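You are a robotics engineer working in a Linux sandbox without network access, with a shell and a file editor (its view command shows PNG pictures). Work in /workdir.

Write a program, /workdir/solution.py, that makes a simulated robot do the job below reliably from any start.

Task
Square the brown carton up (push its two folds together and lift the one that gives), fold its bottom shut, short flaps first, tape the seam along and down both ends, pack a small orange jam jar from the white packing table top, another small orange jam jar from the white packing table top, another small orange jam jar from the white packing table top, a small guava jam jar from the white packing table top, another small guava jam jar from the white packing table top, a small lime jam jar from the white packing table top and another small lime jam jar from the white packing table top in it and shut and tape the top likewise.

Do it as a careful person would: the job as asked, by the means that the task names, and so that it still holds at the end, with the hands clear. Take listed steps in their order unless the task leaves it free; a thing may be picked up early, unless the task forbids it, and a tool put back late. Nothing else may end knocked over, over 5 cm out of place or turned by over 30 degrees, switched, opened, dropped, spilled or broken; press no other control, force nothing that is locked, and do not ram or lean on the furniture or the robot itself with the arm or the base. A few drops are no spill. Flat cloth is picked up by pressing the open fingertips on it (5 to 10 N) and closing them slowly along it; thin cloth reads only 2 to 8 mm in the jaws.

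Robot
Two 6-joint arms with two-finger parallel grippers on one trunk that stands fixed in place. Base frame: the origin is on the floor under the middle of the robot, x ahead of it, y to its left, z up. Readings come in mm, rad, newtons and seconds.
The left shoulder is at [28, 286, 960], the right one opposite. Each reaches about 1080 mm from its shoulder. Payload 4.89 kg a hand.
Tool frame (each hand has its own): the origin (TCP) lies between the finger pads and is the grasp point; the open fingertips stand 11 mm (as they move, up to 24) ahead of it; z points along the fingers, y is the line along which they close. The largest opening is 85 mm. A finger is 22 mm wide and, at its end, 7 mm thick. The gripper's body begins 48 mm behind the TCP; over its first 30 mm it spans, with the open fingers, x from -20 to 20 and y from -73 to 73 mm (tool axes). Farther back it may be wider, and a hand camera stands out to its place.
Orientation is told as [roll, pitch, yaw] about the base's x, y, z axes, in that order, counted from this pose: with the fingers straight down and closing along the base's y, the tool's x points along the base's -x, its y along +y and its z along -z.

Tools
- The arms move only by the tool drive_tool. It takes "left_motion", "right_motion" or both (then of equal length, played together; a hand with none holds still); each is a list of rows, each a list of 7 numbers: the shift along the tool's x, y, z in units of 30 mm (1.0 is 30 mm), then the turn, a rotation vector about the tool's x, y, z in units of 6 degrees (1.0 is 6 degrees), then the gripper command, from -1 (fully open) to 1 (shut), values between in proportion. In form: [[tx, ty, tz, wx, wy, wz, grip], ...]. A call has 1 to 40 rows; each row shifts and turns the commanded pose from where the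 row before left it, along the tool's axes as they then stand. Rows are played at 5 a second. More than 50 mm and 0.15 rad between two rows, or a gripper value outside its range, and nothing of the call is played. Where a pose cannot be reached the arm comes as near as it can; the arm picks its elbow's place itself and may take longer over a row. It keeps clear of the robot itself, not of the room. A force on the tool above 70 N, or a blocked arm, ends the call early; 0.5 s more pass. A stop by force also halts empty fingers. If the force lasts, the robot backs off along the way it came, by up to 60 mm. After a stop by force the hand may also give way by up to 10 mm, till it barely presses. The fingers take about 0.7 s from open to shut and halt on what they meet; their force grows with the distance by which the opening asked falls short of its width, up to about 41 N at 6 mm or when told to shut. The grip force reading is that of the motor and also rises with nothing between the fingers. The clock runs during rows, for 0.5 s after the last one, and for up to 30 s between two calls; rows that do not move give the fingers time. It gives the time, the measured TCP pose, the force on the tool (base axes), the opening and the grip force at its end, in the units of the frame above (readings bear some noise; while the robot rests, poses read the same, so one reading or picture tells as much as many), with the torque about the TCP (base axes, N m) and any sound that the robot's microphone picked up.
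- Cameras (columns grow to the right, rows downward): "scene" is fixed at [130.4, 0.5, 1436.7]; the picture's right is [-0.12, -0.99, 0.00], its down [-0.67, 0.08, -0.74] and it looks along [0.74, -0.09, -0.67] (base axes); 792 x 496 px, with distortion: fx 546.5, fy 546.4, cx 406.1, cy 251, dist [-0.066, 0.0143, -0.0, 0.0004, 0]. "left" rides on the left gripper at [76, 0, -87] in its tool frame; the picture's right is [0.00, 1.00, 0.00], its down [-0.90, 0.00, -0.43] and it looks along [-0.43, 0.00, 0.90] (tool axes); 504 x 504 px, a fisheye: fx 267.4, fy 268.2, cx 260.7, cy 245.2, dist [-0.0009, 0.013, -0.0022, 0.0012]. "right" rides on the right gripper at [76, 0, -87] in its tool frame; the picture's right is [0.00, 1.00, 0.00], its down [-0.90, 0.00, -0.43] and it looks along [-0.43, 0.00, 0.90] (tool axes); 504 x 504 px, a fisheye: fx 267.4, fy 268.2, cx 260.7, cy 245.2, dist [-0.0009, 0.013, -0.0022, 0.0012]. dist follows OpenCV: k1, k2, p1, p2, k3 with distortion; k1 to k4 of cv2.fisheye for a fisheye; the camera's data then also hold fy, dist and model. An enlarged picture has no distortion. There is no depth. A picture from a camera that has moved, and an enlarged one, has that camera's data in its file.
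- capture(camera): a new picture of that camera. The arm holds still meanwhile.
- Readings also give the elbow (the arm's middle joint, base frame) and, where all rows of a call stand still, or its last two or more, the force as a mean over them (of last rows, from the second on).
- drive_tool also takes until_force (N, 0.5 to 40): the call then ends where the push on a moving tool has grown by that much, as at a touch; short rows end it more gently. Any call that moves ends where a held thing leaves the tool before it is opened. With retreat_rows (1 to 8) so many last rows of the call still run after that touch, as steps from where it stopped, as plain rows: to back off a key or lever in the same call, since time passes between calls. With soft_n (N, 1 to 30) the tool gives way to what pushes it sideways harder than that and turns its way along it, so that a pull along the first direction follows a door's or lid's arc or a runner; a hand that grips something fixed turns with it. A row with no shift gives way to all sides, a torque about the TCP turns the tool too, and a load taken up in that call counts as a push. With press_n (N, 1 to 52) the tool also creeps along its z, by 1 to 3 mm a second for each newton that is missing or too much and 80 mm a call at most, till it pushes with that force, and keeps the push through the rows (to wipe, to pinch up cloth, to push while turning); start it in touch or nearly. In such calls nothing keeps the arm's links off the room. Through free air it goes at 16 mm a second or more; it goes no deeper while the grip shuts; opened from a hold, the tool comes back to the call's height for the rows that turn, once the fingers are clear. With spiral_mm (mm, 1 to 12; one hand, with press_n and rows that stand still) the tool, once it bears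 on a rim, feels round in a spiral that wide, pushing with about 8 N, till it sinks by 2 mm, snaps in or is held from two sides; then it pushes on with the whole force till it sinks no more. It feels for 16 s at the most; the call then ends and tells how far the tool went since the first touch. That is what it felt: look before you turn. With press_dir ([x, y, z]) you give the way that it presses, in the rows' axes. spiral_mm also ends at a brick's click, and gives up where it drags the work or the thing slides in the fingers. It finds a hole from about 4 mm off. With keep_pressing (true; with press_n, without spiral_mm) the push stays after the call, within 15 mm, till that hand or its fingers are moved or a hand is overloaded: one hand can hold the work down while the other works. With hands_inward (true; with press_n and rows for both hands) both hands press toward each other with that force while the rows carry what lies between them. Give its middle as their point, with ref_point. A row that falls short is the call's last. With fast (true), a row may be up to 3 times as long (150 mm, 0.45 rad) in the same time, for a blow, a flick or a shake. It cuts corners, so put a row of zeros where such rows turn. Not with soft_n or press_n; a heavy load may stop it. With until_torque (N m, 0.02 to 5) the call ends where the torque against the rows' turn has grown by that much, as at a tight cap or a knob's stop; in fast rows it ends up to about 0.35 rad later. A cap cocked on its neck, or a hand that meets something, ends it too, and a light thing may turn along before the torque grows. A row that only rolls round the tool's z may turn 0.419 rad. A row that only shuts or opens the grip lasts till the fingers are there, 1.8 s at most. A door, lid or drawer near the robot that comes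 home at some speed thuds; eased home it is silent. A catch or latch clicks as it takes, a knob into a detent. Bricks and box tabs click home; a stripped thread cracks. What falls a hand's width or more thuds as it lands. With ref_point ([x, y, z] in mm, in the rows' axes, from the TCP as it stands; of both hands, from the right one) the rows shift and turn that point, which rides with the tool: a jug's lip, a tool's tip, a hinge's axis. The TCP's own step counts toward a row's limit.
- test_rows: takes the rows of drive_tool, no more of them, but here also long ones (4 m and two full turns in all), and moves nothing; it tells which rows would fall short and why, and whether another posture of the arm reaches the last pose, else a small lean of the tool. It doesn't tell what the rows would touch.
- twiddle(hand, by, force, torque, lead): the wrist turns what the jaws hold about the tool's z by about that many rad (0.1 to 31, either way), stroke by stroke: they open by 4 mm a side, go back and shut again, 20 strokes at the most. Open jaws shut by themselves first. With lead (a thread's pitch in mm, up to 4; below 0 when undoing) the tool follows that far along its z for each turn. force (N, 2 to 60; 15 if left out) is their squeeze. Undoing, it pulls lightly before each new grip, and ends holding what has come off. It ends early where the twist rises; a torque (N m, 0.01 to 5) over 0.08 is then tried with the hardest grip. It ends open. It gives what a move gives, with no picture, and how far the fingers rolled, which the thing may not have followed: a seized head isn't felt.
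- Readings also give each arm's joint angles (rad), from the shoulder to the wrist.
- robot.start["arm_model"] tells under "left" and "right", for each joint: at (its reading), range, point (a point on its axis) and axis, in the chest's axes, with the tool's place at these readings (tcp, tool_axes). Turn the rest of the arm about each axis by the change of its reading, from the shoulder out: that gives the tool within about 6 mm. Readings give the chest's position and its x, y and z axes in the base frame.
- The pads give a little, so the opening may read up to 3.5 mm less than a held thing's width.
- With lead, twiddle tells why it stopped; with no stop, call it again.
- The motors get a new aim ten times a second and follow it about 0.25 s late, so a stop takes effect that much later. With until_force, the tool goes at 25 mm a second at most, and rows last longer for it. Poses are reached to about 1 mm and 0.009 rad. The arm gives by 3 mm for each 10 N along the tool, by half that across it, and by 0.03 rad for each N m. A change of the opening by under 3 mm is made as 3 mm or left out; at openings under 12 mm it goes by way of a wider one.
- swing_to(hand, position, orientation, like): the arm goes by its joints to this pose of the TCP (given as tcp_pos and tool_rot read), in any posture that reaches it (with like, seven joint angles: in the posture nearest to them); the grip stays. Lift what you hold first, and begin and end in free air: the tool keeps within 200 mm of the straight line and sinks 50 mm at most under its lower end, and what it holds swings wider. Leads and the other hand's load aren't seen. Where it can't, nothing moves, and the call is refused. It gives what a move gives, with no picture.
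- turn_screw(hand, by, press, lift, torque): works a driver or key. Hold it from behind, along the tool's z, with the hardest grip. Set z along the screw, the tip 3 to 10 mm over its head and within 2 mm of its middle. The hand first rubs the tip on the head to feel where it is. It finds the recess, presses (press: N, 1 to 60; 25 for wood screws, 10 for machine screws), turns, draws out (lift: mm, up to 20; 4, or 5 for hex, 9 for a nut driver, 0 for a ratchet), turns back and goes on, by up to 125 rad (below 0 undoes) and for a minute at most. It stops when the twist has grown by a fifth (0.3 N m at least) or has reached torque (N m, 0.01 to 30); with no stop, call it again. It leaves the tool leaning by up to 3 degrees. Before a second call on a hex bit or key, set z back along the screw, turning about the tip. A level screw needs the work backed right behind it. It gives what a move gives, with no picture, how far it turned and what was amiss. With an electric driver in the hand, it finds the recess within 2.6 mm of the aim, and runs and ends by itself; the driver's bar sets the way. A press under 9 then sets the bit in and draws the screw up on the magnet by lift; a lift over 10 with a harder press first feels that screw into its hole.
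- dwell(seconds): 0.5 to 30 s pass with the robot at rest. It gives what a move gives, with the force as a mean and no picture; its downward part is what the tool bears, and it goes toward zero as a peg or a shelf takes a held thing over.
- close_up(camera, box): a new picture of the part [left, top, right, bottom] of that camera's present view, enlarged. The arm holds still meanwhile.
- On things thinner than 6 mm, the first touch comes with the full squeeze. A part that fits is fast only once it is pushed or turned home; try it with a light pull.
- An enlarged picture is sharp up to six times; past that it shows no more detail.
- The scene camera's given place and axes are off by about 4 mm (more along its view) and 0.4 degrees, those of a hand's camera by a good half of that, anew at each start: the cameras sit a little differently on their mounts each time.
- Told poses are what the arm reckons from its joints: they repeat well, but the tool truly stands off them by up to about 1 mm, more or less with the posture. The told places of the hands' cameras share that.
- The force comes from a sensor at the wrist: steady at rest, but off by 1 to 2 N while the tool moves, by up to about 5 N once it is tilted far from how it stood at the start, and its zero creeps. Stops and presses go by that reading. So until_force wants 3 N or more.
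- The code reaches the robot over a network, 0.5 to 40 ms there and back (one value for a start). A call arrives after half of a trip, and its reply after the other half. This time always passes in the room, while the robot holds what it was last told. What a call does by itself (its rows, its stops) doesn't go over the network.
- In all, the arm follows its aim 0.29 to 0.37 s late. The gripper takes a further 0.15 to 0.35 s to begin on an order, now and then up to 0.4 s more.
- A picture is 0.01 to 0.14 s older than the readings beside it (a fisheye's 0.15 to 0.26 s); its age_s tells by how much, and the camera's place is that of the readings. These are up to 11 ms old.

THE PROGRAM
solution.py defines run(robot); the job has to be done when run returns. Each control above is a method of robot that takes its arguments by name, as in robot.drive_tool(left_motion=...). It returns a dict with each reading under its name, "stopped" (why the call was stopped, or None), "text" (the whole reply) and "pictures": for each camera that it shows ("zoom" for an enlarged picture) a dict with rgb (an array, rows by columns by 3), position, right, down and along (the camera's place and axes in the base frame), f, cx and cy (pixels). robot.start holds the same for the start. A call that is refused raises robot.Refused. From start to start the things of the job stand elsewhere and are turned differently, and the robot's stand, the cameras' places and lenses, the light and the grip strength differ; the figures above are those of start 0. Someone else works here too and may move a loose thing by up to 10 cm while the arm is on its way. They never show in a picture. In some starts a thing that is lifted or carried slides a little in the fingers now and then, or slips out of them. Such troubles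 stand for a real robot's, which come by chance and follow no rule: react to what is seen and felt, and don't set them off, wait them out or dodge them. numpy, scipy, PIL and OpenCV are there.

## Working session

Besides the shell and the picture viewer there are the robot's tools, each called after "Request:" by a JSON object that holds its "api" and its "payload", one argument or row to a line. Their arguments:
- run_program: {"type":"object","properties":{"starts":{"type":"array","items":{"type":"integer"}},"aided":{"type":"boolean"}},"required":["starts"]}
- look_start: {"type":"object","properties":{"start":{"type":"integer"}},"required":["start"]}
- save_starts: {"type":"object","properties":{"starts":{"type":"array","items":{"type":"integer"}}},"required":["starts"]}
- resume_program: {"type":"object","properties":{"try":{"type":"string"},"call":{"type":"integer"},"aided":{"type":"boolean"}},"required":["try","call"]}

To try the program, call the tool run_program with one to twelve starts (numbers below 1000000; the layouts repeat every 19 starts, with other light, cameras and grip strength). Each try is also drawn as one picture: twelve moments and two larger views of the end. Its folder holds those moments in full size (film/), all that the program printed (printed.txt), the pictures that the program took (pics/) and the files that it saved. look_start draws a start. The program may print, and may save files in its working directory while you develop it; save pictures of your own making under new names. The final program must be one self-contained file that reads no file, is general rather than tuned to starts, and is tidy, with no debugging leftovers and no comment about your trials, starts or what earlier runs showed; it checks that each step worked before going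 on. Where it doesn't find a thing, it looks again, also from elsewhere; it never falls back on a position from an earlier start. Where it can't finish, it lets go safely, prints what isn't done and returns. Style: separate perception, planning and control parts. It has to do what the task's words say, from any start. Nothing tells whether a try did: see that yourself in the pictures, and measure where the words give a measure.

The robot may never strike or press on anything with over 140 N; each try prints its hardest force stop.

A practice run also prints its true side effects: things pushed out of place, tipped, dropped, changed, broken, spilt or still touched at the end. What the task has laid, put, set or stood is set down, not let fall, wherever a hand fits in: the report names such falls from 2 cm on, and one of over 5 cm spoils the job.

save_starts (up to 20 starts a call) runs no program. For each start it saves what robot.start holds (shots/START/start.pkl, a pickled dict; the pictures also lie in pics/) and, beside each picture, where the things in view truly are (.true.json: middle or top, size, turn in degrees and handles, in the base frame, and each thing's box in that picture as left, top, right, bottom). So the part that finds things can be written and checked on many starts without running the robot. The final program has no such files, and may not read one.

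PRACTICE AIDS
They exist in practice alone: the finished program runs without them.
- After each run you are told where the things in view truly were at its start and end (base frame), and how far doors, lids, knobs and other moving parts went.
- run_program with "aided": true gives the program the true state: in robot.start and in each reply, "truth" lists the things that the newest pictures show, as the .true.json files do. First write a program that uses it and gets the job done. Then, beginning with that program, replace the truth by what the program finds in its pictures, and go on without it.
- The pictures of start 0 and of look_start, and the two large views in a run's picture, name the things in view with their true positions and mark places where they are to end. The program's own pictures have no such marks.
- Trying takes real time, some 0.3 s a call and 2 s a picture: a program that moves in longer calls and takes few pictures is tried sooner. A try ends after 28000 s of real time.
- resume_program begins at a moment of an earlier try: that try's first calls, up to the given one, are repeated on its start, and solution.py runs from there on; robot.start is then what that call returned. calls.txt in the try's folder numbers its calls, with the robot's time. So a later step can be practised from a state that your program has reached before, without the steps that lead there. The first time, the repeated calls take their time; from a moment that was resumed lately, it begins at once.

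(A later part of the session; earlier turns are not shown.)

```bash
cd /workdir && cat src/p5a_views.py
```

```text
# ----------------------------------------------------------------------------
# Perception: pictures, and fitting a model's edges to them
# ----------------------------------------------------------------------------

HIDDEN, WHITE, BROWN, ORANGE, RED, GREEN, PLAIN = range(7)


def tints(rgb):
    """Red over green and green over blue, as logarithms: they hardly change with the brightness."""
    return -np.diff(np.log(rgb + 4.0), axis=-1)


def white_tint(picture):
    """The tint that white things have in this camera."""
    rgb = cv2.blur(picture['rgb'], (3, 3))[::3, ::3].reshape(-1, 3)
    rgb = rgb[rgb.max(1) < 250]
    bright = tints(rgb[rgb.min(1) > np.percentile(rgb.min(1), 70)])
    white = np.median(bright[np.argsort(np.linalg.norm(bright, axis=1))[:len(bright) // 20]], 0)
    for _ in range(4):
        white = np.median(bright[np.linalg.norm(bright - white, axis=1) < 0.07], 0)
    return white


class View:
    """One picture and its camera; points are given in the work frame."""

    def __init__(self, camera, picture, frame, white):
        axes = np.c_[picture['right'], picture['down'], picture['along']]
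        self.camera, self.pose = camera, inv(frame) @ pose(picture['position'], axes)
        self.focal, self.centre = vec(picture['f'], picture.get('fy', picture['f'])), vec(picture['cx'], picture['cy'])
        self.fisheye, self.dist = picture.get('model') == 'fisheye', picture.get('dist', np.zeros(5))
        self.rgb = cv2.GaussianBlur(picture['rgb'].astype(np.float32), (0, 0), 0.7)
        self.white, tint = white, tints(self.rgb) - white
        depth, hue = np.linalg.norm(tint, axis=-1), np.degrees(np.arctan2(tint[..., 1], tint[..., 0]))
        self.kinds = np.select([self.rgb.max(-1) < 35,
                                (depth < 0.12) & (self.rgb.min(-1) > 65),
                                (depth > 0.3) & (hue > 110) & (hue < 175),
                                (depth > 0.35) & (hue > -20) & (hue < 19),
                                (tint[..., 0] > 0.33) & (hue > 19) & (hue < 75),
                                (depth > 0.14) & (hue > 25) & (hue < 80)], [PLAIN, WHITE, GREEN, RED, ORANGE, BROWN], PLAIN)
        if self.fisheye:
            rows, columns = np.indices(self.kinds.shape)
            self.kinds[np.hypot(columns - self.centre[0], rows - self.centre[1]) > 1.08 * self.focal[0]] = HIDDEN

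    @property
    def place(self):
        return self.pose[:3, 3]

    def changed(self, frame=np.eye(4), mount=np.eye(4)):
        """This picture with points given in another frame, or with a camera that sits off its told place by mount."""
        view = copy.copy(self)
        view.pose = inv(frame) @ self.pose @ mount
        return view

    def project(self, points):
        p, k = apply(inv(self.pose), points), self.dist
        radius = np.hypot(p[..., 0], p[..., 1]) + 1e-9
        angle = np.arctan2(radius, p[..., 2])
        if self.fisheye:
            bent = angle * np.polyval([k[3], k[2], k[1], k[0], 1], angle ** 2)
        else:
            bent = np.tan(np.minimum(angle, 1.0))
            bent = bent * np.polyval([k[4], k[1], k[0], 1], bent ** 2)
        return self.centre + self.focal * p[..., :2] * (bent / radius)[..., None]

    def close_to(self, points):
        """Whether these points are near enough to show small things well."""
        return np.linalg.norm(points - self.place, axis=-1) < 2.2 * self.focal[0]

    def rays(self, pixels):
        flat = (np.asarray(pixels, float) - self.centre) / self.focal
        bent = np.linalg.norm(flat, axis=-1, keepdims=True) + 1e-9
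        angles = np.linspace(0, 1.5 if self.fisheye else 1.0, 600)
        table = self.project(apply(self.pose, np.c_[np.sin(angles), 0 * angles, np.cos(angles)]))
        angle = np.interp(bent, (table[:, 0] - self.centre[0]) / self.focal[0], angles)
        return np.concatenate([flat / bent * np.sin(angle), np.cos(angle)], -1) @ self.pose[:3, :3].T

    def kind(self, pixels):
        """The kind of colour at these pixels."""
        column, row = np.moveaxis(np.rint(pixels).astype(int), -1, 0)
        inside = (column >= 0) & (row >= 0) & (column < self.kinds.shape[1]) & (row < self.kinds.shape[0])
        return np.where(inside, self.kinds[row * inside, column * inside], HIDDEN)

    def colours(self, pixels):
        flat = np.float32(pixels).reshape(len(pixels), -1, 2)
        return cv2.remap(self.rgb, flat, None, cv2.INTER_LINEAR).reshape(*pixels.shape[:-1], 3)

    def tints_at(self, pixels):
        """The tints at those of the pixels that are in view."""
        return tints(self.colours(pixels))[self.kind(pixels) != HIDDEN] - self.white

    def without(self, capsules=(), boxes=(), level=0.0):
        """This picture less the parts in which these capsules and boxes hide the plane at this level."""
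        rays = self.rays(np.stack(np.indices(self.kinds.shape)[::-1], -1)[2::4, 2::4])
        ends = self.place + rays * (level - self.place[2]) / np.minimum(rays[..., 2:], -0.05)
        met = covered(boxes, self.place, ends, 1.0)
        for (a, b), radius in capsules:
            met |= segment_gap(self.place, ends, a, b) < radius
        view = copy.copy(self)
        view.kinds = np.where(cv2.resize(np.uint8(met), self.kinds.shape[::-1], interpolation=cv2.INTER_NEAREST), HIDDEN, self.kinds)
        return view


def grid(*axes):
    return np.array(list(itertools.product(*[np.atleast_1d(a) for a in axes])), float)


def placed(x):
    return pose((x[0], x[1], 0), rz(x[2]))


def numbers(place):
    return vec(place[0, 3], place[1, 3], heading(place))


def colour_score(views, probes, places):
    """How well the colours suit a thing at each place (x, y, angle); a probe is points and a mark for each kind."""
    c, s, total = cos(places[:, 2:]), sin(places[:, 2:]), 0
    for points, marks in probes:
        x, y, z = points.T
        moved = np.stack([places[:, :1] + c * x - s * y, places[:, 1:2] + s * x + c * y, z + 0 * c], -1)
        table = np.array([marks.get(kind, 0.0) for kind in range(PLAIN + 1)])
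        kinds = np.array([view.kind(view.project(moved)) for view in views])
        total = total + (table[kinds].sum(0) / np.maximum((kinds != HIDDEN).sum(0), 1)).mean(1)
    return total


def search(score, centre, spread, count):
    """The place round centre with the highest score: a random search that closes in on its best finds."""
    chance, spread = np.random.default_rng(0), vec(*spread)
    places = centre + spread * chance.uniform(-1, 1, (count, 3))
    for scale in (0.15, 0.08, 0.04, 0.02, 0):
        off = (np.abs(places - centre) / spread).max(1)
        best = places[np.argsort(0.02 * off + (off > 1.2) - score(places))[:40]]
        places = np.vstack([best, np.repeat(best, 15, 0) + scale * spread * chance.normal(size=(600, 3))])
    return best[0]


def search_place(views, probes, centre, spread, count=2500):
    return search(functools.partial(colour_score, views, probes), centre, spread, count)


def line(a, b, step=10.0, margin=4.0):
    """A straight edge as short pieces, each a pair of points."""
    a, b = np.asarray(a, float), np.asarray(b, float)
    length = np.linalg.norm(b - a)
    at = np.linspace(margin, length - margin, max(2, int(round(length / step))))[:, None, None] + [[-0.5], [0.5]]
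    return a + at * (b - a) / length


def circle(centre, radius, count=36):
    angles = np.linspace(0, 360, count, endpoint=False)[:, None] + [-1, 1]
    return vec(*centre) + radius * np.stack([cos(angles), sin(angles), 0 * angles], -1)


def box_edges(half, step=16.0):
    """The edges of a box round the origin, but for very short ones."""
    corners = grid(*[(-h, h) for h in half])
    return np.concatenate([line(a, b, step) for a, b in itertools.combinations(corners, 2)
                           if (a != b).sum() == 1 and np.linalg.norm(a - b) > step])


def covered(boxes, eye, points, length=np.inf):
    """Whether the rays from eye through these points meet a box (a frame and half sizes) within length times that way."""
    met = np.zeros(points.shape[:-1], bool)
    for frame, half in boxes:
        start = apply(inv(frame), eye)
        way = apply(inv(frame), points) - start + 1e-9
        low, high = (-np.array(half) - start) / way, (np.array(half) - start) / way
        met |= np.minimum(low, high).max(-1).clip(0) < np.maximum(low, high).min(-1).clip(None, length)
    return met


def on_outline(boxes, pieces, eye):
    """Which pieces of the boxes' edges lie on their common outline, seen from eye."""
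    middle = pieces.mean(1)
    aside = unit(np.cross(middle - eye, pieces[:, 1] - pieces[:, 0]) + 1e-9)
    far, near, next_, beyond = covered(boxes, eye, middle + vec(-6, -0.7, 0.7, 6)[:, None, None] * aside)
    return (near & ~next_ & ~beyond) | (next_ & ~near & ~far)


def find_edges(view, pieces, reach):
    """The strongest colour step across each piece, within reach pixels: its place, normal and strength."""
    ends = view.project(pieces)
    middle, along = ends.mean(1), unit(ends[:, 1] - ends[:, 0] + 1e-9)
    normal = along[:, ::-1] * (1, -1)
    offsets = np.arange(-reach - 1, reach + 1.01, 0.5)
    across = middle[:, None] + offsets[:, None] * normal[:, None]
    colours = view.colours(across[:, :, None] + np.arange(-2, 3)[:, None] * along[:, None, None]).mean(2)
    step = (colours[:, 4:] - colours[:, :-4]) / (colours.mean(1, keepdims=True) + 12)
    grey = step.mean(-1)
    strength = np.hypot(grey, 2 * np.linalg.norm(step - grey[..., None], axis=-1))
    peaks = np.where((strength[:, 1:-1] >= strength[:, 2:]) & (strength[:, 1:-1] >= strength[:, :-2]), strength[:, 1:-1], 0)
    best = 1 + np.argmax(np.sqrt(peaks) * np.exp(-0.5 * (offsets[3:-3] / reach) ** 2), 1)
    low, peak, high = (strength[np.arange(len(best)), best + k] for k in (-1, 0, 1))
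    found = offsets[best + 2] + np.clip(0.25 * (low - high) / np.minimum(low - 2 * peak + high, -1e-6), -0.25, 0.25)
    in_view = (view.kind(across[:, ::2]) != HIDDEN).all(1)
    return middle + found[:, None] * normal, normal, np.where(in_view, peak * peaks.any(1), -1)


@dataclasses.dataclass
class Shape:
    """Edges that depend on some numbers x, which lie within about spread of start.

    pieces(x) gives the edges; shown(x, eye) tells which of their pieces show from there."""

    start: np.ndarray
    spread: np.ndarray
    pieces: object
    shown: object = lambda x, eye: True


def nudge(x):
    """A small motion, from three lengths and three angles."""
    return pose(x[:3], Rotation.from_rotvec(np.radians(x[3:])).as_matrix())


def fit_edges(views, shape, reaches, moved=lambda view, x: view):
    """Fit a shape's numbers so that its edges lie on those of the pictures; moved lets them shift the cameras too.

    Returns the numbers and, for each picture and piece, 1 if it was found, 0 if not and nan if it is not in view."""
    start, spread = np.array(shape.start, float), np.array(shape.spread, float)
    x = start.copy()
    for reach in reaches:
        pieces = shape.pieces(x)
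        pixels, normal, strength = map(np.array, zip(*[find_edges(moved(view, x), pieces, reach) for view in views]))
        shown = np.array([shape.shown(x, view.place) & (s >= 0) for view, s in zip(views, strength)])
        weight = shown * np.clip((strength - 0.03) / 0.1, 0, 1)

        def misses(x):
            middles = shape.pieces(x).mean(1)
            return (([moved(view, x).project(middles) for view in views] - pixels) * normal).sum(-1)

        miss = misses(x)
        slope = np.stack([(misses(x + 0.01 * d) - miss).ravel() * 100 for d in np.diag(spread)], 1)
        for scale in (reach / 2, reach / 4, reach / 6):
            w = (weight / (1 + (miss / max(scale, 0.6)) ** 2) ** 2).ravel()
            x -= spread * np.linalg.solve(slope.T * w @ slope + np.eye(len(x)), slope.T * w @ miss.ravel() + (x - start) / spread)
            miss = misses(x)
    return x, np.where(shown, (np.abs(miss) < 1.5) & (weight > 0.1), np.nan)


def fit_mounts(views, shapes):
    """How each camera sits off its told place, so that all pictures agree on where these shapes are."""
    cameras, cuts = sorted({view.camera for view in views}), np.cumsum([len(shape.start) for shape in shapes])

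    def parts(x):
        return zip(shapes, np.split(x, cuts))

    def mount(camera, x):
        return nudge(x[cuts[-1]:].reshape(-1, 6)[cameras.index(camera)])

    whole = Shape(np.concatenate([shape.start for shape in shapes] + [np.zeros(6 * len(cameras))]),
                  np.concatenate([shape.spread for shape in shapes] + [(2, 2, 4, 0.25, 0.25, 0.25)] * len(cameras)),
                  lambda x: np.concatenate([shape.pieces(part) for shape, part in parts(x)]),
                  lambda x, eye: np.concatenate([shape.shown(part, eye) for shape, part in parts(x)]))
    x, _ = fit_edges(views, whole, (8, 5, 3, 2), lambda view, x: view.changed(mount=mount(view.camera, x)))
    return {camera: mount(camera, x) for camera in cameras}


def share(found, least=10):
    """The share of the pieces in view that were found; 0 if there are too few to tell."""
    return float(np.nansum(found) / max(np.isfinite(found).sum(), 2 * least))
```

```bash
cd /workdir && cat src/p5b_find.py
```

```text
# ----------------------------------------------------------------------------
# Perception: finding each thing
# ----------------------------------------------------------------------------

SURE, CERTAIN = 0.5, 0.72             # the share of a thing's edges that has to show, and that leaves no doubt


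def search_table(views, ahead, angle):
    """Roughly the frame of a table about so far ahead and so turned: x along its front edge from the left end, z up."""
    length, depth = TABLE_SIZE
    points = grid(np.arange(-length / 2 - 100, length / 2 + 101, 40), np.arange(-depth / 2 - 260, 100, 40), 0)
    inset = np.minimum(length / 2 - np.abs(points[:, 0]), points[:, 1] + depth / 2)
    probes = [(points[(inset > 0) & (inset < 130)], {WHITE: 1, RED: 1, GREEN: 1, BROWN: 0.2}), (points[inset < 0], {WHITE: -3})]
    return placed(search_place(views, probes, vec(ahead, 0, angle), (160, 480, 25), 4000)) @ shift(-length / 2, -depth / 2)


def table_shape(back, loose):
    """The table's edges; its frame lies about back behind the work frame, at a height that is known to about loose."""
    length, depth = TABLE_SIZE
    edges = [((0, 0, 0), (length, 0, 0)), ((length, 0, 0), (length, depth / 2, 0)), ((0, 0.8 * depth, 0), (0, 0, 0))]
    upper = np.concatenate([line(a, b, 15) for a, b in edges])
    both, outward = np.concatenate([upper, upper - TABLE_BOARD * UP]), np.cross(upper[:, 1] - upper[:, 0], UP)

    def shown(x, eye):
        outside = ((apply(inv(placed(x)), eye) - upper[:, 0]) * outward).sum(1) > 0
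        return np.r_[~outside, outside]

    return Shape(vec(0, back, 0, 0), vec(30, 30, 4, loose), lambda x: apply(shift(z=x[3]) @ placed(x), both), shown)


def fit_table(views, loose):
    """The table's frame near that of the views, and how sure that is."""
    x, found = max((fit_edges(views, table_shape(back, loose), (24, 12, 6, 4)) for back in (0, -30, 30)), key=lambda f: share(f[1]))
    return shift(z=x[3]) @ placed(x), share(found, 30)


def find_leaflet(views):
    """The frame of the leaflet's foot, from its two rows of drawings."""
    def face(across, up):
        points = grid(across, up)
        return points[:, :1] * (1, 0, 0) + points[:, 1:] * LEAFLET_SLOPE

    columns = vec(-150, -50, 50, 150)
    drawn = face((columns[:, None] + (-32, 0, 32)).ravel(), (58, 88, 192, 226))
    blank = np.vstack([face(np.linspace(-190, 190, 12), (12, 26, 126)), face((-203, -100, 0, 100, 203), (45, 72, 100, 200, 230))])
    probes = [(drawn, {BROWN: 1, ORANGE: 1, WHITE: -1}), (blank, {WHITE: 0.7, BROWN: -1, ORANGE: -1})]
    x = search_place(views, probes, vec(TABLE_SIZE[0] / 2 + 20, 370, 0), (130, 90, 15), 5000)
    return placed(x), colour_score(views, probes, x[None])[0]


def find_table(views):
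    """The frame of the white table with the leaflet on it, and how sure that is."""
    found = []
    for angle, ahead in itertools.product((-90, -45, 0, 45), (550, 850)):
        rough = search_table(views, ahead, angle)
        fine, sure = fit_table([view.changed(rough) for view in views], 20)
        if sure > 0.3:
            sure *= min(find_leaflet([view.changed(rough @ fine) for view in views])[1], 1.15)
        found.append((rough @ fine, sure))
    return max(found, key=lambda f: f[1])


def barest_spots(views):
    """Points of the table; first those round which a picture shows nothing but its white top."""
    spots = grid((50, 120, 200, 280), range(60, 701, 40), 0)[:, [1, 0, 2]]
    around = spots[:, None] + grid((-25, 0, 25), (-25, 0, 25), 0)
    white = np.max([(view.kind(view.project(around)) == WHITE).mean(1) for view in views if view.fisheye], 0)
    return spots[np.argsort(-white, kind='stable')]


def varied(carton, x):
    return carton.but(place=placed(x), corner=x[3], upper=tuple(x[4:]))


def carton_shape(guess, loose):
    """The outline of the carton near the guess, with its corner and upper flaps known to about loose."""
    edges = [box_edges(half) for _, half in guess.panels()]

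    def pieces(x):
        return np.concatenate([apply(frame, e) for (frame, _), e in zip(varied(guess, x).panels(), edges)])

    return Shape(np.r_[numbers(guess.place), guess.corner, guess.upper], np.r_[10, 10, 4, loose], pieces,
                 lambda x, eye: on_outline(varied(guess, x).panels(), pieces(x), eye))


def fit_carton(views, guess, loose):
    """The carton near the guess, and how sure that is."""
    x, found = fit_edges(views, carton_shape(guess, loose), (14, 8, 4, 2.5))
    return varied(guess, x), share(found)


def search_carton(views, guess, reach):
    """Roughly the carton's place, from its colour; it may be well off, as the floor beside the table is brown too."""
    home = guess.but(place=np.eye(4)).panels()
    points = np.vstack([apply(frame, grid(0, (-0.9, 0, 0.9), (-0.85, 0.85)) * half) for frame, half in home])
    return placed(search_place(views, [(points, {BROWN: 0.3, ORANGE: 0.1, WHITE: -1})], numbers(guess.place), reach))


def find_carton(views, guesses, loose, reach=(130, 130, 35)):
    """The carton that is most like one of the guesses, and how sure that is; if need be, it is searched within reach."""
    def better(best, starts):
        return max([best, *(fit_carton(views, start, loose) for start in starts)], key=lambda f: f[1])

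    best = better((guesses[0], 0.0), guesses)
    if best[1] < CERTAIN:
        centres = [guess.but(place=search_carton(views, guess, reach)) for guess in guesses] + list(guesses)
        for off in ((0, 0), (0, 25), (25, 0), (-25, 0), (0, -25), (0, 50), (30, 40), (-30, 40), (0, 75)):
            if best[1] < CERTAIN:
                best = better(best, [centre.but(place=shift(*off) @ centre.place) for centre in centres])
    if min(apart(best[0].place, guess.place) for guess in guesses) > 20:
        best = better(fit_carton(views, best[0], loose), [guess.but(place=best[0].place) for guess in guesses])
    return best


GUN_ROLL = np.concatenate([circle((36.3, 9.4, 52.5), 52.5, 48), circle((36.3, 9.4, 50.7), 36.7, 48),
                           circle((36.3, 9.4, 55.8), 13.8, 16)])
GUN_HANDLE = shift(-87.5, -17.8, 29), (65.0, 10.3, 15.0)


def gun_shape(gun):
    pieces = np.concatenate([GUN_ROLL, apply(GUN_HANDLE[0], box_edges(GUN_HANDLE[1], 5))])

    def shown(x, eye):
        return np.r_[np.ones(len(GUN_ROLL), bool), on_outline([GUN_HANDLE], pieces[len(GUN_ROLL):], apply(inv(placed(x)), eye))]

    return Shape(numbers(gun), vec(8, 8, 4), lambda x: apply(placed(x), pieces), shown)


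def find_gun(views, guess, reach):
    """The gun as it lies on the table, from its red hub, its roll and its handle."""
    probes = [(circle((36.3, 9.4, 52), 26, 12)[:, 0], {RED: 1, WHITE: -1, BROWN: -1}),
              (circle((36.3, 9.4, 52), 45, 12)[:, 0], {ORANGE: 0.5, BROWN: 0.3, WHITE: -1, RED: -1}),
              (grid(np.linspace(-145, -30, 8), (-23, -13), 40), {RED: 1, WHITE: -0.5, BROWN: -0.5})]
    x, found = fit_edges(views, gun_shape(placed(search_place(views, probes, numbers(guess), reach, 5000))), (10, 5, 2.5))
    return placed(x), share(found, 25)


def find_in_hand(view, tool, grip, shape, starts, stiff=0.0):
    """The grip on a thing that may have slipped, from its shape before the hand's camera; and how sure that is.

    Each degree by which it would have turned takes stiff off the certainty."""
    def slipped(x):
        return shift(*grip[:3, 3]) @ nudge(x) @ shift(*-grip[:3, 3])

    pieces, spread = shape
    best = grip, 0.0
    for start in starts:
        x, found = fit_edges([view], Shape(start, spread, lambda x: apply(tool @ inv(grip) @ slipped(x), pieces)), (10, 5, 3, 1.5))
        sure = share(found, len(pieces) / 4.5) - stiff * np.linalg.norm(x[3:])
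        best = max(best, (inv(slipped(x)) @ grip, sure), key=lambda f: f[1])
        if best[1] > 0.85:
            break
    return best


def find_gun_in_hand(view, tool, grip):
    starts = [vec(slide, 0, 0, 0, droop, 0) for droop in (0, 4, 8, -4, 12, 17) for slide in (0, 7, -7)]
    return find_in_hand(view, tool, grip, (GUN_ROLL, (4, 1.5, 1.5, 1, 5, 1)), starts)


LID_HUES = {'guava': (-25, 21), 'orange': (21, 100), 'lime': (110, 175)}
LID_RADIUS, LID_HEIGHT = 20.0, 14.5
JAM = 19.0, 3.0, 27.0                 # its radius, and from where to where it fills the jar


def lid_shape(place):
    """The upper rim of the lid of a jar that stands near place, and the near side of its lower one."""
    ring = circle((0, 0, 0), LID_RADIUS, 24)
    rims = np.concatenate([ring, ring - LID_HEIGHT * UP]) + (place[2] + JAR_HEIGHT) * UP
    return Shape(place[:2], vec(5, 5), lambda x: rims + (*x, 0),
                 lambda x, eye: np.r_[np.ones(len(ring), bool), ((eye - (*x, 0)) * ring[:, 0]).sum(1) > 3 * LID_RADIUS ** 2])


def lid_kind(view, place):
    """The kind of jam, from the strongest colours of the lid; None if it has none."""
    tint = view.tints_at(view.project(grid(*[(-11, -4, 4, 11)] * 2, (JAR_HEIGHT, JAR_HEIGHT - LID_HEIGHT)) + place))
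    if len(tint) < 12:
        return None
    tint = np.median(tint[np.argsort(-np.linalg.norm(tint, axis=1))[:len(tint) // 3]], 0)
    hue = np.degrees(np.arctan2(tint[1], tint[0]))
    return next((kind for kind, (low, high) in LID_HUES.items() if low < hue <= high and np.linalg.norm(tint) > 0.3), None)


def lid_coloured(view, place):
    """Whether there is colour all along the near side of a lid at place, and some on its top, which may glare."""
    ring = circle((0, 0, 0), 1, 24)[:, 0]
    near = ring[ring @ unit((view.place - place) * (1, 1, 0)) > 0.35]
    side, top = (np.linalg.norm(view.tints_at(view.project(place + JAR_HEIGHT * UP + points)), axis=1)
                 for points in (LID_RADIUS * near - 0.55 * LID_HEIGHT * UP, np.vstack([15 * ring, 7 * ring[::3]])))
    return len(side) > 1 and len(top) > 1 and np.percentile(side, 15) > 0.25 and np.median(top) > 0.12


def fit_lid(view, place):
    """The place of a standing jar, from the rims of its lid; and how sure that is."""
    x, found = fit_edges([view], lid_shape(place), (4, 2.5, 1.5))
    return vec(*x, place[2]), share(found, 10)


def lid_scores(view, points, step):
    """How much like a lid's rim the picture is round each of a grid of points."""
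    pixels = view.project(points)
    seen = (view.kind(pixels) != HIDDEN) & view.close_to(points)
    slopes = np.stack(np.gradient(np.log(view.colours(pixels) + 12), axis=(0, 1)), -1)
    angles, score, total = np.arange(0, 360, 15), 0, 0
    for angle in angles:
        radial = vec(cos(angle), sin(angle))
        outward, along = (np.sum((slopes @ d) ** 2, -1) for d in (radial, radial[::-1] * (1, -1)))
        back = -np.rint(LID_RADIUS / step * radial).astype(int)
        score = score + np.roll(seen * (outward - along) / (outward + along + 0.003), back, (0, 1))
        total = total + np.roll(seen, back, (0, 1))
    return score / np.maximum(total, 0.85 * len(angles))


def find_jars(view, low, high, floor=0.0, step=2.0):
    """The kinds and places of the jars that stand on this floor between low and high."""
    xs, ys = (np.arange(a - LID_RADIUS, b + LID_RADIUS, step) for a, b in zip(low, high))
    points = grid(xs, ys, floor + JAR_HEIGHT).reshape(len(xs), len(ys), 3)
    score, jars = lid_scores(view, points, step) * ((points[..., :2] > low) & (points[..., :2] < high)).all(-1), []
    while score.max() > 0.45:
        peak = points[np.unravel_index(score.argmax(), score.shape)]
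        score *= np.linalg.norm(points - peak, axis=-1) > LID_RADIUS / 2
        behind = (peak - view.place) * (1, 1, 0) * LID_HEIGHT / (view.place - peak)[2]
        for top, least in ((peak, 0.68), (peak + behind, 0.8)):           # the rim that stands out may be the lower one
            place, sure = fit_lid(view, top - JAR_HEIGHT * UP)
            kind = lid_kind(view, place)
            if kind and sure > least and lid_coloured(view, place):
                jars.append((kind, place))
                body = segment_gap(view.place, 2 * points - view.place, place, place + 30 * UP) < JAR_RADIUS
                score *= (1 - 0.5 * body) * (np.linalg.norm(points - top, axis=-1) > 1.9 * LID_RADIUS)
                break
    return jars


def find_jar_in_hand(view, tool, grip):
    """The grip on a jar that was taken from straight above, from the rims of its lid and the near side of its foot."""
    ring = circle((0, 0, JAR_HEIGHT), LID_RADIUS, 48)
    near = ring[:, 0] @ grip[:3, 0] > 0.5 * LID_RADIUS
    rims = np.concatenate([ring, ring[near] - LID_HEIGHT * UP, circle((0, 0, 3), JAR_RADIUS, 48)[near]])
    starts = [vec(0, 0, -sunk, *(tilt * grip[:3, 1])) for tilt in (0, 12, -12) for sunk in (0, 6, 12)]
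    return find_in_hand(view, tool, grip, (rims, (3, 3, 4, 4, 4, 0.01)), starts, 0.012)


def meets_cylinder(start, ways, radius, low, high):
    """Which rays from start meet a cylinder round the z axis."""
    nearest = -(start[..., :2] * ways[..., :2]).sum(-1) / (ways[..., :2] ** 2).sum(-1)
    ends = (vec(low, high)[:, None, None] - start[..., 2]) / ways[..., 2]
    points = start + np.clip(nearest, ends.min(0), ends.max(0))[..., None] * ways
    return np.hypot(points[..., 0], points[..., 1]) < radius


def jar_score(frames, eye, rays, depth):
    """How well a jar at each frame explains the depth of colour along these rays; its label may hide the jam."""
    start, ways = (eye - frames[:, None, :3, 3]) @ frames[:, :3, :3], rays @ frames[:, :3, :3] + 1e-9
    neck, vivid = JAR_HEIGHT - LID_HEIGHT, depth > 0.3
    lid = meets_cylinder(start, ways, LID_RADIUS, neck, JAR_HEIGHT)
    lid &= (start[..., 2] > neck) | ~meets_cylinder(start, ways, LID_RADIUS, 0, neck)
    jam = meets_cylinder(start, ways, *JAM) & ~lid
    strong = 0.7 + 0.3 * depth / np.percentile(depth[vivid], 90)
    return (lid @ np.where(vivid, strong, -1.5) + jam @ np.where(vivid, 0.85, -0.03)) / max(vivid.sum(), 100)


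def find_loose_jar(view, near, reach):
    """The frame of the foot of the one jar that shows on the bare table, standing or lying; and how sure that is."""
    pixels = view.project(grid(*[np.arange(a - reach, a + reach, 3) for a in near[:2]], JAR_RADIUS))
    pixels = pixels[view.kind(pixels) != HIDDEN]
    rays = view.rays(pixels)
    spots, below = (view.place + rays * (z - view.place[2]) / rays[:, 2:] for z in (JAR_RADIUS, 0))
    depth = np.linalg.norm(view.tints_at(pixels), axis=1) * ((below[:, :2] > 6) & (below[:, :2] < vec(*TABLE_SIZE) - 6)).all(1)
    vivid = spots[depth > 0.3]
    if len(vivid) < 40:
        return None, 0.0
    vivid = vivid[::len(vivid) // 600 + 1]
    centre = vivid[(np.linalg.norm(vivid - vivid[:, None], axis=-1) < 30).sum(1).argmax()]
    close, found = np.linalg.norm(spots - centre, axis=1) < 65, []
    for rest in (np.eye(4), JAR_LYING):
        def score(places):
            return jar_score(np.array([placed(x) for x in places]) @ rest, view.place, rays[close], depth[close])

        x = search(score, vec(*centre[:2], 0), (35, 35, 180), 1500)
        found.append((placed(x) @ rest, score(x[None])[0]))
    return max(found, key=lambda f: f[1])


def tape_contrast(views, top):
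    """How much the seam stands out from the card beside it, along the top and down both ends; nan where none shows it."""
    spots = [(x, LID - HINGE, UP) for x in range(-96, 97, 12)]
    spots += [(end * OUTSIDE[0], z, vec(end, 0, 0)) for end in (-1, 1) for z in (-12, -22, -32)]
    contrast = np.full(len(spots), np.nan)
    for view, (i, (x, z, normal)) in itertools.product(views, enumerate(spots)):
        points = apply(top, grid(x, (-44, -36, -14, -8, 8, 14, 36, 44), z))
        pixels = view.project(points)
        if unit(view.place - points[3]) @ top[:3, :3] @ normal > 0.2 and (view.kind(pixels) != HIDDEN).all():
            shades = np.log(view.colours(pixels) + 4).reshape(4, 2, 3).mean(1)
            contrast[i] = np.fmax(contrast[i], np.linalg.norm(shades[[1, 2]] - shades[[0, 3]], axis=1).min())
    return contrast


def shows_tape(views, top):
    """Whether the pictures show tape along the seam and on the ends, as far as these are in view."""
    along, near, far = np.split(tape_contrast(views, top), (17, 20))
    return np.isfinite(along).sum() > 8 and (along < 0.1).sum() < 2 and (near < 0.1).sum() < 2 and (far < 0.1).sum() < 2
```

```bash
cd /workdir && cat src/p6_control.py src/p6b_mover.py
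```

```text
# ----------------------------------------------------------------------------
# Control: rows for the two arms
# ----------------------------------------------------------------------------

class Stopped(Trouble):
    """A motion ended before its last row."""


class Dropped(Trouble):
    """A held thing has left the hand."""


class Hands:
    """Drives both arms; poses are given in the work frame."""

    RATE, LONGEST, WIDEST, MOST_ROWS = 5.0, 48.0, 0.145, 40

    def __init__(self, robot):
        self.robot, self.reply, self.frame = robot, robot.start, np.eye(4)
        self.command = {h: self.measured(h) for h in HANDS}
        self.opening = dict.fromkeys(HANDS, 85.0)
        self.held, self.lost, self.heard = {}, {}, ''          # the shape of what a hand holds; where it lost a thing

    def measured(self, hand):
        turned = Rotation.from_euler('xyz', self.reply[hand + '_tool_rot']).as_matrix()
        return pose(self.reply[hand + '_tcp_pos'], turned @ DOWN)

    def pose(self, hand):
        return inv(self.frame) @ self.measured(hand)

    def aim(self, hand):
        return inv(self.frame) @ self.command[hand]

    def force(self, hand):
        return self.frame[:3, :3].T @ self.reply[hand + '_contact_force']

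    def gap(self, hand):
        return self.reply[hand + '_finger_gap']

    def chest(self):
        return inv(self.frame) @ pose(self.reply['chest position'], np.transpose(self.reply['chest axes']))

    def call(self, control, **arguments):
        try:
            reply = getattr(self.robot, control)(**arguments)
        except self.robot.Refused as refusal:
            raise Stopped(f'a call was refused ({refusal})') from refusal
        if 'left_tcp_pos' in reply:
            self.reply = reply
        self.heard += ' '.join(line for line in reply['text'].splitlines() if line.startswith('heard'))
        return reply

    def settle(self, hands):
        """In free air a hand stands where it was sent; if not, the account of its aim is set right."""
        for h in hands:
            if np.linalg.norm((self.measured(h) - self.command[h]) * (100, 100, 100, 1)) > 2.5:
                self.command[h] = self.measured(h)

    def grip(self, gaps, rows=1):
        self.opening.update(gaps)
        self.call('drive_tool', **{h + '_motion': [self.row(h, np.eye(4))] * rows for h in gaps})

    def take(self, hand, widths, parts=()):
        """Shut the fingers; tells whether they hold something between these widths."""
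        self.grip({hand: 0}, 2)
        if widths[0] < self.gap(hand) < widths[1]:
            self.held[hand] = parts
        return hand in self.held

    def release(self, hand, gap):
        self.held.pop(hand, None)
        self.grip({hand: gap}, 2)

    def drop(self, hand):
        del self.held[hand]
        self.lost[hand] = self.pose(hand)[:3, 3]
        raise Dropped(f'the {hand} hand has lost what it held')

    def row(self, hand, step):
        grip = float(np.clip(1 - 2 * self.opening[hand] / 85, -1, 1))
        return [*map(float, step[:3, 3] / 30), *map(float, np.degrees(rotvec(step[:3, :3])) / 6), grip]

    def length(self, a, b, speed, spin):
        """How many rows the step from pose a to pose b takes."""
        return max(np.linalg.norm(a[:3, 3] - b[:3, 3]) / min(speed / self.RATE, self.LONGEST),
                   np.linalg.norm(rotvec(a[:3, :3].T @ b[:3, :3])) / min(np.radians(spin) / self.RATE, self.WIDEST))

    def move(self, paths, speed=150.0, spin=40.0, rest=0, guard=None, **options):
        """Go through the waypoints, all hands in step; tells whether a touch that was asked for ended it.

        With guard, nothing is to be touched: a push of so many newtons stops the hands."""
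        if guard and self.move(paths, speed, spin, rest, until_force=guard):
            raise Stopped('a hand has met something')
        if guard:
            return False
        paths = {h: np.reshape(p, (-1, 4, 4)) for h, p in paths.items()}
        rows = {h: [self.aim(h)] for h in paths}
        for i in range(max(map(len, paths.values()))):
            steps = {h: (rows[h][-1], p[min(i, len(p) - 1)]) for h, p in paths.items()}
            count = max(1, int(np.ceil(max(self.length(a, b, speed, spin) for a, b in steps.values()) - 1e-6)))
            for h, (a, b) in steps.items():
                rows[h] += [blend(a, b, (j + 1) / count) for j in range(count)]
        return self.drive({h: r + [r[-1]] * rest for h, r in rows.items()}, **options)

    def follow(self, paths, speed=240.0, spin=42.0):
        """Run along finely sampled paths in as few rows as the pace allows."""
        count = len(next(iter(paths.values())))
        at = np.cumsum([0] + [1e-6 + max(self.length(p[i], p[i + 1], speed, spin) for p in paths.values())
                              for i in range(count - 1)])
        marks = np.interp(np.linspace(0, at[-1], int(at[-1] / 0.97) + 2)[1:], at, np.arange(count))
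        index = np.minimum(marks.astype(int), count - 2)
        self.move({h: [blend(p[i], p[i + 1], m - i) for i, m in zip(index, marks)] for h, p in paths.items()}, speed, spin, 2)

    def drive(self, poses, **options):
        count = len(next(iter(poses.values()))) - 1
        for first in range(0, count, self.MOST_ROWS):
            last = min(first + self.MOST_ROWS, count)
            rows = {h + '_motion': [self.row(h, inv(p[i]) @ p[i + 1]) for i in range(first, last)] for h, p in poses.items()}
            reply = self.call('drive_tool', **rows, **options)
            stopped = reply['stopped'] or 'a pose was out of reach' * ('out of reach' in reply['text'])
            touched = 'until_force' in options and 'as was asked' in stopped
            if stopped:
                self.command = {h: self.measured(h) for h in HANDS}
            for h, p in poses.items():
                if touched or not stopped:
                    self.command[h] = self.frame @ (self.nearest(p[first:last + 1], self.pose(h)) if touched else p[last])
            for h in self.held:
                if self.gap(h) < 1 or f'({h} hand): the held thing left' in stopped:
                    self.drop(h)
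            if touched:
                return True
            if 'the held thing left' in stopped:
                done = first + int(re.search(r'row (\d+)', stopped)[1])
                return self.move({h: p[done:] for h, p in poses.items()}, 240, 42, **options)
            if stopped:
                raise Stopped(stopped)
        return False

    @staticmethod
    def nearest(poses, reached):
        """The pose on a path that lies nearest to the one reached."""
        line = [blend(a, b, s) for a, b in zip(poses, poses[1:]) for s in np.linspace(0, 1, 11)]
        return min(line, key=lambda M: np.linalg.norm((M - reached) * (60, 60, 60, 1)))

    def reaches(self, plan):
        """Whether the robot itself finds the plan's poses in reach from here."""
        count = len(next(iter(plan.frames.values())))
        index = np.unique(np.linspace(0, count - 1, self.MOST_ROWS).round().astype(int))
        rows = {h + '_motion': [self.row(h, inv(a) @ b) for a, b in zip([self.aim(h), *p[index]], p[index])]
                for h, p in plan.frames.items()}
        return 'fall short' not in self.call('test_rows', **rows)['text']

    def play(self, plan, *names):
        """Play a plan's strokes of these names, or all after its start."""
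        touched = False
        for name, paths, pace in plan.strokes[1:]:
            if name in names or not names:
                touched = self.move(paths, **pace)
        return touched


# ----------------------------------------------------------------------------
# Control: moving through free air
# ----------------------------------------------------------------------------

class Mover:
    """Chooses among a step's variants and brings the hands to their start."""

    LEAST = -6.0

    def __init__(self, hands, room):
        self.hands, self.room = hands, room

    def joints(self, hand, at=None):
        return self.room.arms[hand].joints([self.hands.aim(hand) if at is None else at])[0][0]

    def others(self):
        return {h: (self.joints(h), self.hands.gap(h)) for h in HANDS}

    def choose(self, plans, what, busy=False):
        """The best variant; a hand that has no part in it makes way, unless it is busy."""
        plan, margin = self.room.best(plans, others=self.others())
        if margin < self.room.AMPLE and not busy and len(plan.gaps) == 1:
            alone, free = self.room.best(plans)
            if free > margin + 1:
                self.make_way(alone)
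                plan, margin = self.room.best(plans, others=self.others())
        if margin < self.LEAST:
            raise Trouble(f'there is no room to {what}')
        return plan

    def park(self, hand, joints):
        joints = np.r_[joints[:5], self.joints(hand)[5] / 2][None]
        if self.room.margins({hand: joints}, {hand: 85}, self.hands.held, (), self.others())[0] < 0:
            raise Stopped('there is no room to park a hand')
        self.travel({hand: self.room.arms[hand].chain(joints)[0][0]})

    def make_way(self, plan):
        """Park the hand that has no part in this plan clear of it; if the other one bars its way, that goes first."""
        idle = OTHER[next(iter(plan.gaps))]
        parked = self.room.parking(plan)[0] if len(plan.gaps) == 1 else Arm.PARKINGS[1]
        try:
            self.park(idle, parked)
        except Stopped:
            self.park(OTHER[idle], Arm.PARKINGS[2])
            self.park(idle, parked)

    def travel(self, poses, gaps=None):
        """Go to these poses through free air, and set the openings on the way; if stopped, go by another way."""
        gaps = gaps or {}
        widest = {h: max(self.hands.gap(h), gaps.get(h, 0)) for h in HANDS}
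        for attempt in range(3):
            start, goal = {h: self.joints(h) for h in poses}, {h: self.joints(h, M) for h, M in poses.items()}
            way = Route(self.room, start, goal, widest, self.hands.held, self.others()).find(attempt)
            if way is None:
                break
            self.hands.opening.update(gaps)
            with contextlib.suppress(Stopped):
                self.hands.follow({h: [*self.room.arms[h].chain(way[:-1, i])[0], poses[h]] for i, h in enumerate(poses)})
                return self.hands.settle(poses)
        raise Stopped('there is no free way for the arms')

    def withdraw(self, level):
        """After a mishap: draw both hands back from whatever they were at; above this level they go straight up."""
        for h in HANDS:
            if self.room.margins({h: self.joints(h)[None]}, {h: self.hands.gap(h)}, self.hands.held)[0] < 20:
                back = self.hands.pose(h) @ shift(z=-30 * (self.hands.pose(h)[2, 3] < level))
                with contextlib.suppress(Stopped):
                    self.hands.move({h: [shift(z=8) @ back, shift(z=85) @ back]}, guard=12)

    def begin(self, plans, what, busy=False):
        """Bring the hands to the start of the best variant that is in reach, and return it."""
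        plans, cleared = list(plans), busy
        for _ in range(min(len(plans), 4)):
            plan = self.choose(plans, what, busy)
            gaps = {h: gap for h, gap in plan.gaps.items() if h not in self.hands.held}
            with contextlib.suppress(Stopped):
                try:
                    self.travel(plan.start, gaps)
                except Stopped:
                    if cleared:
                        raise
                    cleared = True
                    self.make_way(plan)
                    self.travel(plan.start, gaps)
                if self.hands.reaches(plan):
                    return plan
            plans.remove(plan)
        raise Trouble(f'the arms do not reach to {what}')

    def look(self, targets, roll=0, distance=340.0, sources=None):
        """Bring these hands to where their cameras see these points, rolled by about that much from now.

        Each looks from the side of its own shoulder, or of its point in sources."""
        sources = sources or {h: arm.place for h, arm in self.room.arms.items()}
        poses, others = {}, {h: state for h, state in self.others().items() if h not in targets}
        for h, target in targets.items():
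            plans = look_plans(h, target, sources[h], self.hands.aim(h) @ turn(rz(roll)), distance)
            for plan in plans:
                plan.held = self.hands.held
            plan, margin = self.room.best(plans, others=others)
            if margin > 0:
                poses[h] = plan.start[h]
                others = {**others, h: (self.joints(h, poses[h]), 85)}
        if poses:
            with contextlib.suppress(Stopped):
                self.travel(poses)
```

```bash
cd /workdir && sed -n 1,290p src/p7_job.py
```

```text
# ----------------------------------------------------------------------------
# The job: its steps, each with its check
# ----------------------------------------------------------------------------

class Job:
    TRIES = 4
    FIRM, VAGUE = (1.0, 1, 1, 1, 1), (8.0, 12, 12, 12, 12)     # how well the corner and the upper flaps are known

    def __init__(self, hands):
        self.hands, self.room = hands, Room(hands.chest())
        self.scene, self.mover, self.layout = Scene(hands, self.room), Mover(hands, self.room), Layout(self.room)
        self.outcomes = []            # how the carton may be left if the step at hand breaks off
        self.site = None              # where the standing carton has room to be worked on
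        self.gun_home = None          # where the gun belongs, for as long as it is away from there
        self.kind = self.grip = None  # the kind of the jar taken last; the grip on it, or on the gun
        self.strips = 0               # how many have been begun on the seam at hand

    def steps(self):
        return [('find the things', self.survey),
                ('square the carton up', self.square),
                ('stand the carton bottom up', self.stand),
                ('fold the bottom shut and tape it', self.close),
                ('turn the carton over', self.turn_over),
                ('open the top flaps', self.spread),
                *[(f'pack jar {i + 1} ({kind})', functools.partial(self.pack, kind, slot))
                  for i, (kind, slot) in enumerate(zip(JAR_ORDER, JAR_SLOTS))],
                ('fold the top shut and tape it', self.close),
                ('leave the tape gun in its place', self.tidy)]

    def persist(self, step):
        """Do a step; after a mishap, get the hands free, look how things stand and do it again."""
        self.outcomes, self.strips = [], 0
        for attempt in range(self.TRIES + 1):
            try:
                if attempt and step != self.survey:
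                    self.let_go()
                    self.observe(*self.outcomes, loose=self.VAGUE)
                return step()
            except Trouble as trouble:
                if attempt == self.TRIES:
                    raise
                self.report(trouble)

    def report(self, trouble):
        print(f'Trying again, as {trouble}.')

    def let_go(self):
        """Put down what the hands hold, and draw them back."""
        hands = self.hands
        if 'left' in hands.held and not hands.held['left']:
            hands.move({'left': shift(z=-40) @ hands.aim('left')}, until_force=6)
            hands.release('left', 40)
        self.mover.withdraw(self.scene.carton.top[2, 3])
        if 'left' in hands.held:
            self.return_gun()
        if 'right' in hands.held:
            self.set_aside()

    # Looking

    def survey(self):
        """Find the table from high up, then the things on it; its height by touch, and how the cameras sit."""
        scene = self.scene
        views = self.find_table()
        scene.survey(views, 20)
        for left, right, roll in (((260, 180), (620, 190), 120), ((150, 200), (500, 200), -240)):
            views += self.look({'left': vec(*left, 0), 'right': vec(*right, 30)}, roll=roll)
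            scene.survey(views, 20)
        scene.reframe(shift(z=self.feel_table(barest_spots(views))), views)
        views = scene.calibrate(views, scene.survey(views, 0.01))
        doubts = scene.survey(views, 0.01)
        for left, right in (((350, 200), (650, 280)), ((120, 120), (560, 100)), ((200, 300), (450, 300))):
            if doubts:
                views = views[-2:] + self.look({'left': vec(*left, 0), 'right': vec(*right, 30)})
                doubts = scene.survey(views, 0.01)
        if doubts:
            raise Trouble(f'these are not found: {", ".join(doubts)}')

    def look(self, targets, **how):
        """Views of these points, one from each hand that is named."""
        self.mover.look(targets, **how)
        return [self.scene.view(h) for h in targets]

    def find_table(self):
        """Returns the views in which it was found."""
        scene, hands = self.scene, self.hands
        scene.start_afresh()
        views = [scene.view(camera) for camera in ('scene', *HANDS)]
        hands.move({h: shift(z=max(350 - hands.aim(h)[2, 3], 0)) @ hands.aim(h) for h in HANDS})
        for left, right in (((680, 150), (620, -330)), ((550, 400), (700, -100)), ((600, -100), (450, -550))):
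            views += self.look({'left': vec(*left, 0), 'right': vec(*right, 0)}, distance=500)
            if scene.find_table(views):
                return views
        raise Trouble('the packing table is not found')

    def feel_table(self, spots):
        """The height of the table's top."""
        plan = self.mover.begin([plan for h in HANDS for plan in feel_plans(h, spots)], 'feel the table')
        if not self.hands.play(plan, 'lower', 'touch'):
            raise Trouble('the table is not felt')
        (hand,) = plan.gaps
        height = self.hands.pose(hand)[2, 3] - tip_length(self.hands.gap(hand))
        self.hands.play(plan, 'leave')
        return height

    def observe(self, *guesses, loose=FIRM, free=HANDS):
        """Look at the carton with the hands that are free, from elsewhere too if it is like none of the guesses."""
        guesses, views = guesses or [self.scene.carton], []
        self.scene.update(carton=guesses[0])
        self.room.solids['carton'] = [solid for guess in guesses for solid in guess.solids()]
        for off, least in (((0, 0, 0), CERTAIN), ((60, 60, 60), CERTAIN), ((-60, -40, 100), SURE)):
            views += self.look(dict.fromkeys(free, guesses[0].middle[:3, 3] + off))
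            if self.scene.see_carton(views, guesses, loose, least):
                self.scene.see_jars(views)
                self.outcomes = [] if free == HANDS else self.outcomes
                return views
        raise Trouble('the carton is not found as it should be')

    def approach(self, plans, what):
        """Bring the hands to the start of a step on the carton; if it has been moved meanwhile, plan anew."""
        doubted = None
        for _ in range(self.TRIES):
            place, plan = self.scene.carton.place, self.mover.begin(plans(self.scene.carton), what)
            if self.scene.carton_stayed([self.scene.view(camera) for camera in (*plan.gaps, 'scene')]):
                return plan
            if doubted is not None and apart(doubted, place) < 6:
                return plan
            doubted = place
            self.observe()
        raise Trouble('the carton does not stay in its place')

    # Squaring and standing the carton

    def square(self):
        hands = self.hands
        if self.scene.carton.corner > 70:
            return
        if self.scene.carton.corner < 12:
            self.slide_clear()
        plan = self.approach(lambda carton: square_plans(carton.place, carton.corner), 'square the carton')
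        flat, slack = self.scene.carton, 0.0
        hands.play(plan, 'lower', 'beside')
        if flat.corner < 12:
            if not hands.play(plan, 'touch'):
                raise Trouble('the folds are not felt')
            slack = (inv(flat.place) @ (plan.notes['on'] - hands.aim('right')))[0, 3]
        squared = flat.but(place=plan.notes['end'], corner=84)
        self.outcomes = [flat, squared, flat.but(corner=15), flat.but(place=blend(flat.place, squared.place, 0.5), corner=35)]
        hands.play(square_plan(flat.place, flat.corner, plan.notes['spins'], slack), 'push', 'open', 'bend', 'leave')
        self.observe(squared, loose=(8, 2, 2, 2, 2))
        if self.scene.carton.corner <= 70:
            raise Trouble('the carton does not stay open')

    def slide_clear(self):
        """Slide the flat carton to where the hands have room at both its folds."""
        goal, margin = self.layout.squaring_place(self.scene.carton.place)
        if goal is None:
            raise Trouble('there is no room to square the carton')
        for _ in range(self.TRIES):
            if self.room.best(square_plans(self.scene.carton.place))[1] > margin - 4:
                return
            self.hands.play(self.approach(lambda carton: slide_plans(carton.place, goal), 'slide the carton'))
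            self.observe(self.scene.carton.but(place=goal))

    def stand(self):
        hands, carton = self.hands, self.scene.carton
        place, _ = self.layout.bottom_place(carton.lying, carton.corner, self.scene.gun)
        if place is None:
            raise Trouble('there is no room to fold the bottom')
        self.site = place
        if carton.pitch is not None and apart(carton.place, place) < 20:
            return
        plan = self.approach(lambda c: self.layout.standing(c.lying, place, c.corner)[:1], 'stand the carton')
        hands.play(plan, 'reach')
        if not hands.take('left', (1, 9)):
            hands.release('left', 50)
            raise Trouble('the flap is not in the hand')
        standing, midway = Carton(place, 0, STANDING_CORNER), blend(carton.place, place, 0.5)
        self.outcomes = [carton, standing, standing.but(place=midway), carton.but(place=midway), carton.but(place=place)]
        hands.play(plan, 'turn', 'set')
        hands.release('left', 40)
        hands.play(plan, 'leave')
        self.observe(standing, loose=(5, 3, 3, 3, 3))
        if apart(self.scene.carton.place, place) > 40:
            raise Trouble('the carton does not stand where it should')

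    def restore(self):
        """If the carton has been moved off its site, bring it back, as long as its upper flaps are still straight."""
        carton = self.scene.carton
        if apart(carton.place, self.site) > 40 and np.abs(carton.upper).max() < 20:
            bring = self.turn_over if carton.lower == SHUT else self.stand
            bring()

    # Folding and taping

    def close(self):
        """Fold the upper flaps and tape them; a strip that does not look or sound whole gets another over it."""
        self.restore()
        if self.scene.gun is None:
            self.find_gun()
        holder = self.fold()
        top, pressing = self.scene.carton.top, self.hands.aim('right')
        self.take_gun(self.layout.gun_grip(top, self.scene.gun, holder))
        if not np.allclose(self.hands.aim('right'), pressing):
            self.hands.move({'right': pressing}, speed=20)
        heard = self.lay_tape(top, holder)
        self.hands.play(holder, 'leave')
        self.return_gun()
        seen = self.look_at_tape()
        if not (seen and heard or seen and self.strips > 1 or heard and self.strips > 2):
            raise Trouble('the tape does not run from end to end')

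    def look_at_tape(self):
        """Tells whether it shows along the seam and on both ends."""
        views = self.observe(*self.outcomes, loose=(1, 1, 1, 4, 4))
        if min(self.scene.carton.upper[2:]) < 80:
            raise Trouble('the flaps do not stay shut')
        top = self.scene.carton.top
        ends = {h: apply(top, vec(side * OUTSIDE[0], 0, -20)) for h, side in zip(HANDS, (1, -1))}
        return shows_tape(views + self.look(ends, sources={h: 2 * end - top[:3, 3] for h, end in ends.items()}), top)

    def expect(self, upper):
        """Note how the upper flaps would come to rest if the hands left them now, unless tape holds them."""
        self.outcomes = [self.scene.carton.but(upper=angles) for angles in [SHUT] * bool(self.strips) + [upper]]

    def fold(self):
        """Fold the upper flaps, the short ones first; the right hand stays on the long ones. Returns its plan."""
        hands, mover, scene = self.hands, self.mover, self.scene
        opened = max(0.0, -min(scene.carton.upper)) if scene.carton.lower == SHUT else 0.0
        short, (right, left) = None, scene.carton.upper[2:]
        if left < 30:
            short = self.approach(lambda carton: short_flap_plans(carton.top, opened), 'fold the short flaps')
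            self.expect((60, 60, right, left))
            hands.play(short, 'lower', 'fold', 'bridge', 'leave')
            self.observe(scene.carton.but(upper=(97, 97, right, left)), loose=(3, 1, 1, 4, 4), free=['left'])
        press = mover.begin(left_flap_plans(scene.carton.top, opened), 'fold the left flap', bool(short))
        hands.play(press, 'lower', 'fold')
        self.feel_flap('left', -10)
        hands.play(press, 'press')
        self.feel_flap('left', 4)
        self.expect((*SPRUNG[:2], right, SPRUNG[3]))
        if short:
            hands.play(short, 'release')
        scene.update(carton=scene.carton.but(upper=(90, 90, right, 90)))
        holder = mover.begin(right_flap_plans(scene.carton.top, opened), 'fold the right flap', True)
        self.expect(SPRUNG)
        hands.play(holder, 'lower', 'fold', 'hold')
        hands.play(press, 'leave')
        self.feel_flap('right', 3)
        self.observe(scene.carton.but(upper=SHUT, corner=89), loose=(2, 1, 1, 1, 1), free=['left'])
        return holder

    def feel_flap(self, hand, least):
        """A shut flap pushes the hand up with some newtons: with more it is jammed, with less it has been missed."""
        if not least < self.hands.force(hand)[2] < 28:
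            raise Trouble('a long flap does not feel shut')

    def find_gun(self):
        """Look for the gun: round where it was last known, then round where it lay at first."""
        scene = self.scene
        last = shift(*self.hands.lost.pop('left')[:2]) if 'left' in self.hands.lost else scene.gun
        for guess in filter(lambda g: g is not None, (last, self.gun_home, shift(150, 200), shift(330, 200))):
            if scene.see_gun(self.look({'left': guess[:3, 3]}), guess, (160, 160, 180)):
                return
        raise Trouble('the gun is not found')

    def take_gun(self, grip):
        scene = self.scene
        for _ in range(self.TRIES):
            expected = scene.gun
            self.mover.begin([gun_plan(expected, grip)], 'take the gun', True)
            try:
                if not scene.see_gun([scene.view('left')], expected):
                    self.find_gun()
                elif apart(scene.gun, expected) < 15 and self.lift_gun(grip):
                    return
            except Dropped:
                self.hands.move({'left': shift(z=60) @ self.hands.aim('left')})
                self.find_gun()
        raise Trouble('the gun is not in the hand')

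    def lift_gun(self, grip):
        """Tells whether it is in the hand."""
        hands, scene, plan = self.hands, self.scene, gun_plan(self.scene.gun, grip)
        hands.move(plan.start)
        if not hands.play(plan, 'reach') and hands.take('left', (19, 26), carried(grip, GUN_PARTS)):
            self.gun_home, self.grip = scene.gun if self.gun_home is None else self.gun_home, grip
            scene.update(gun=None)
```

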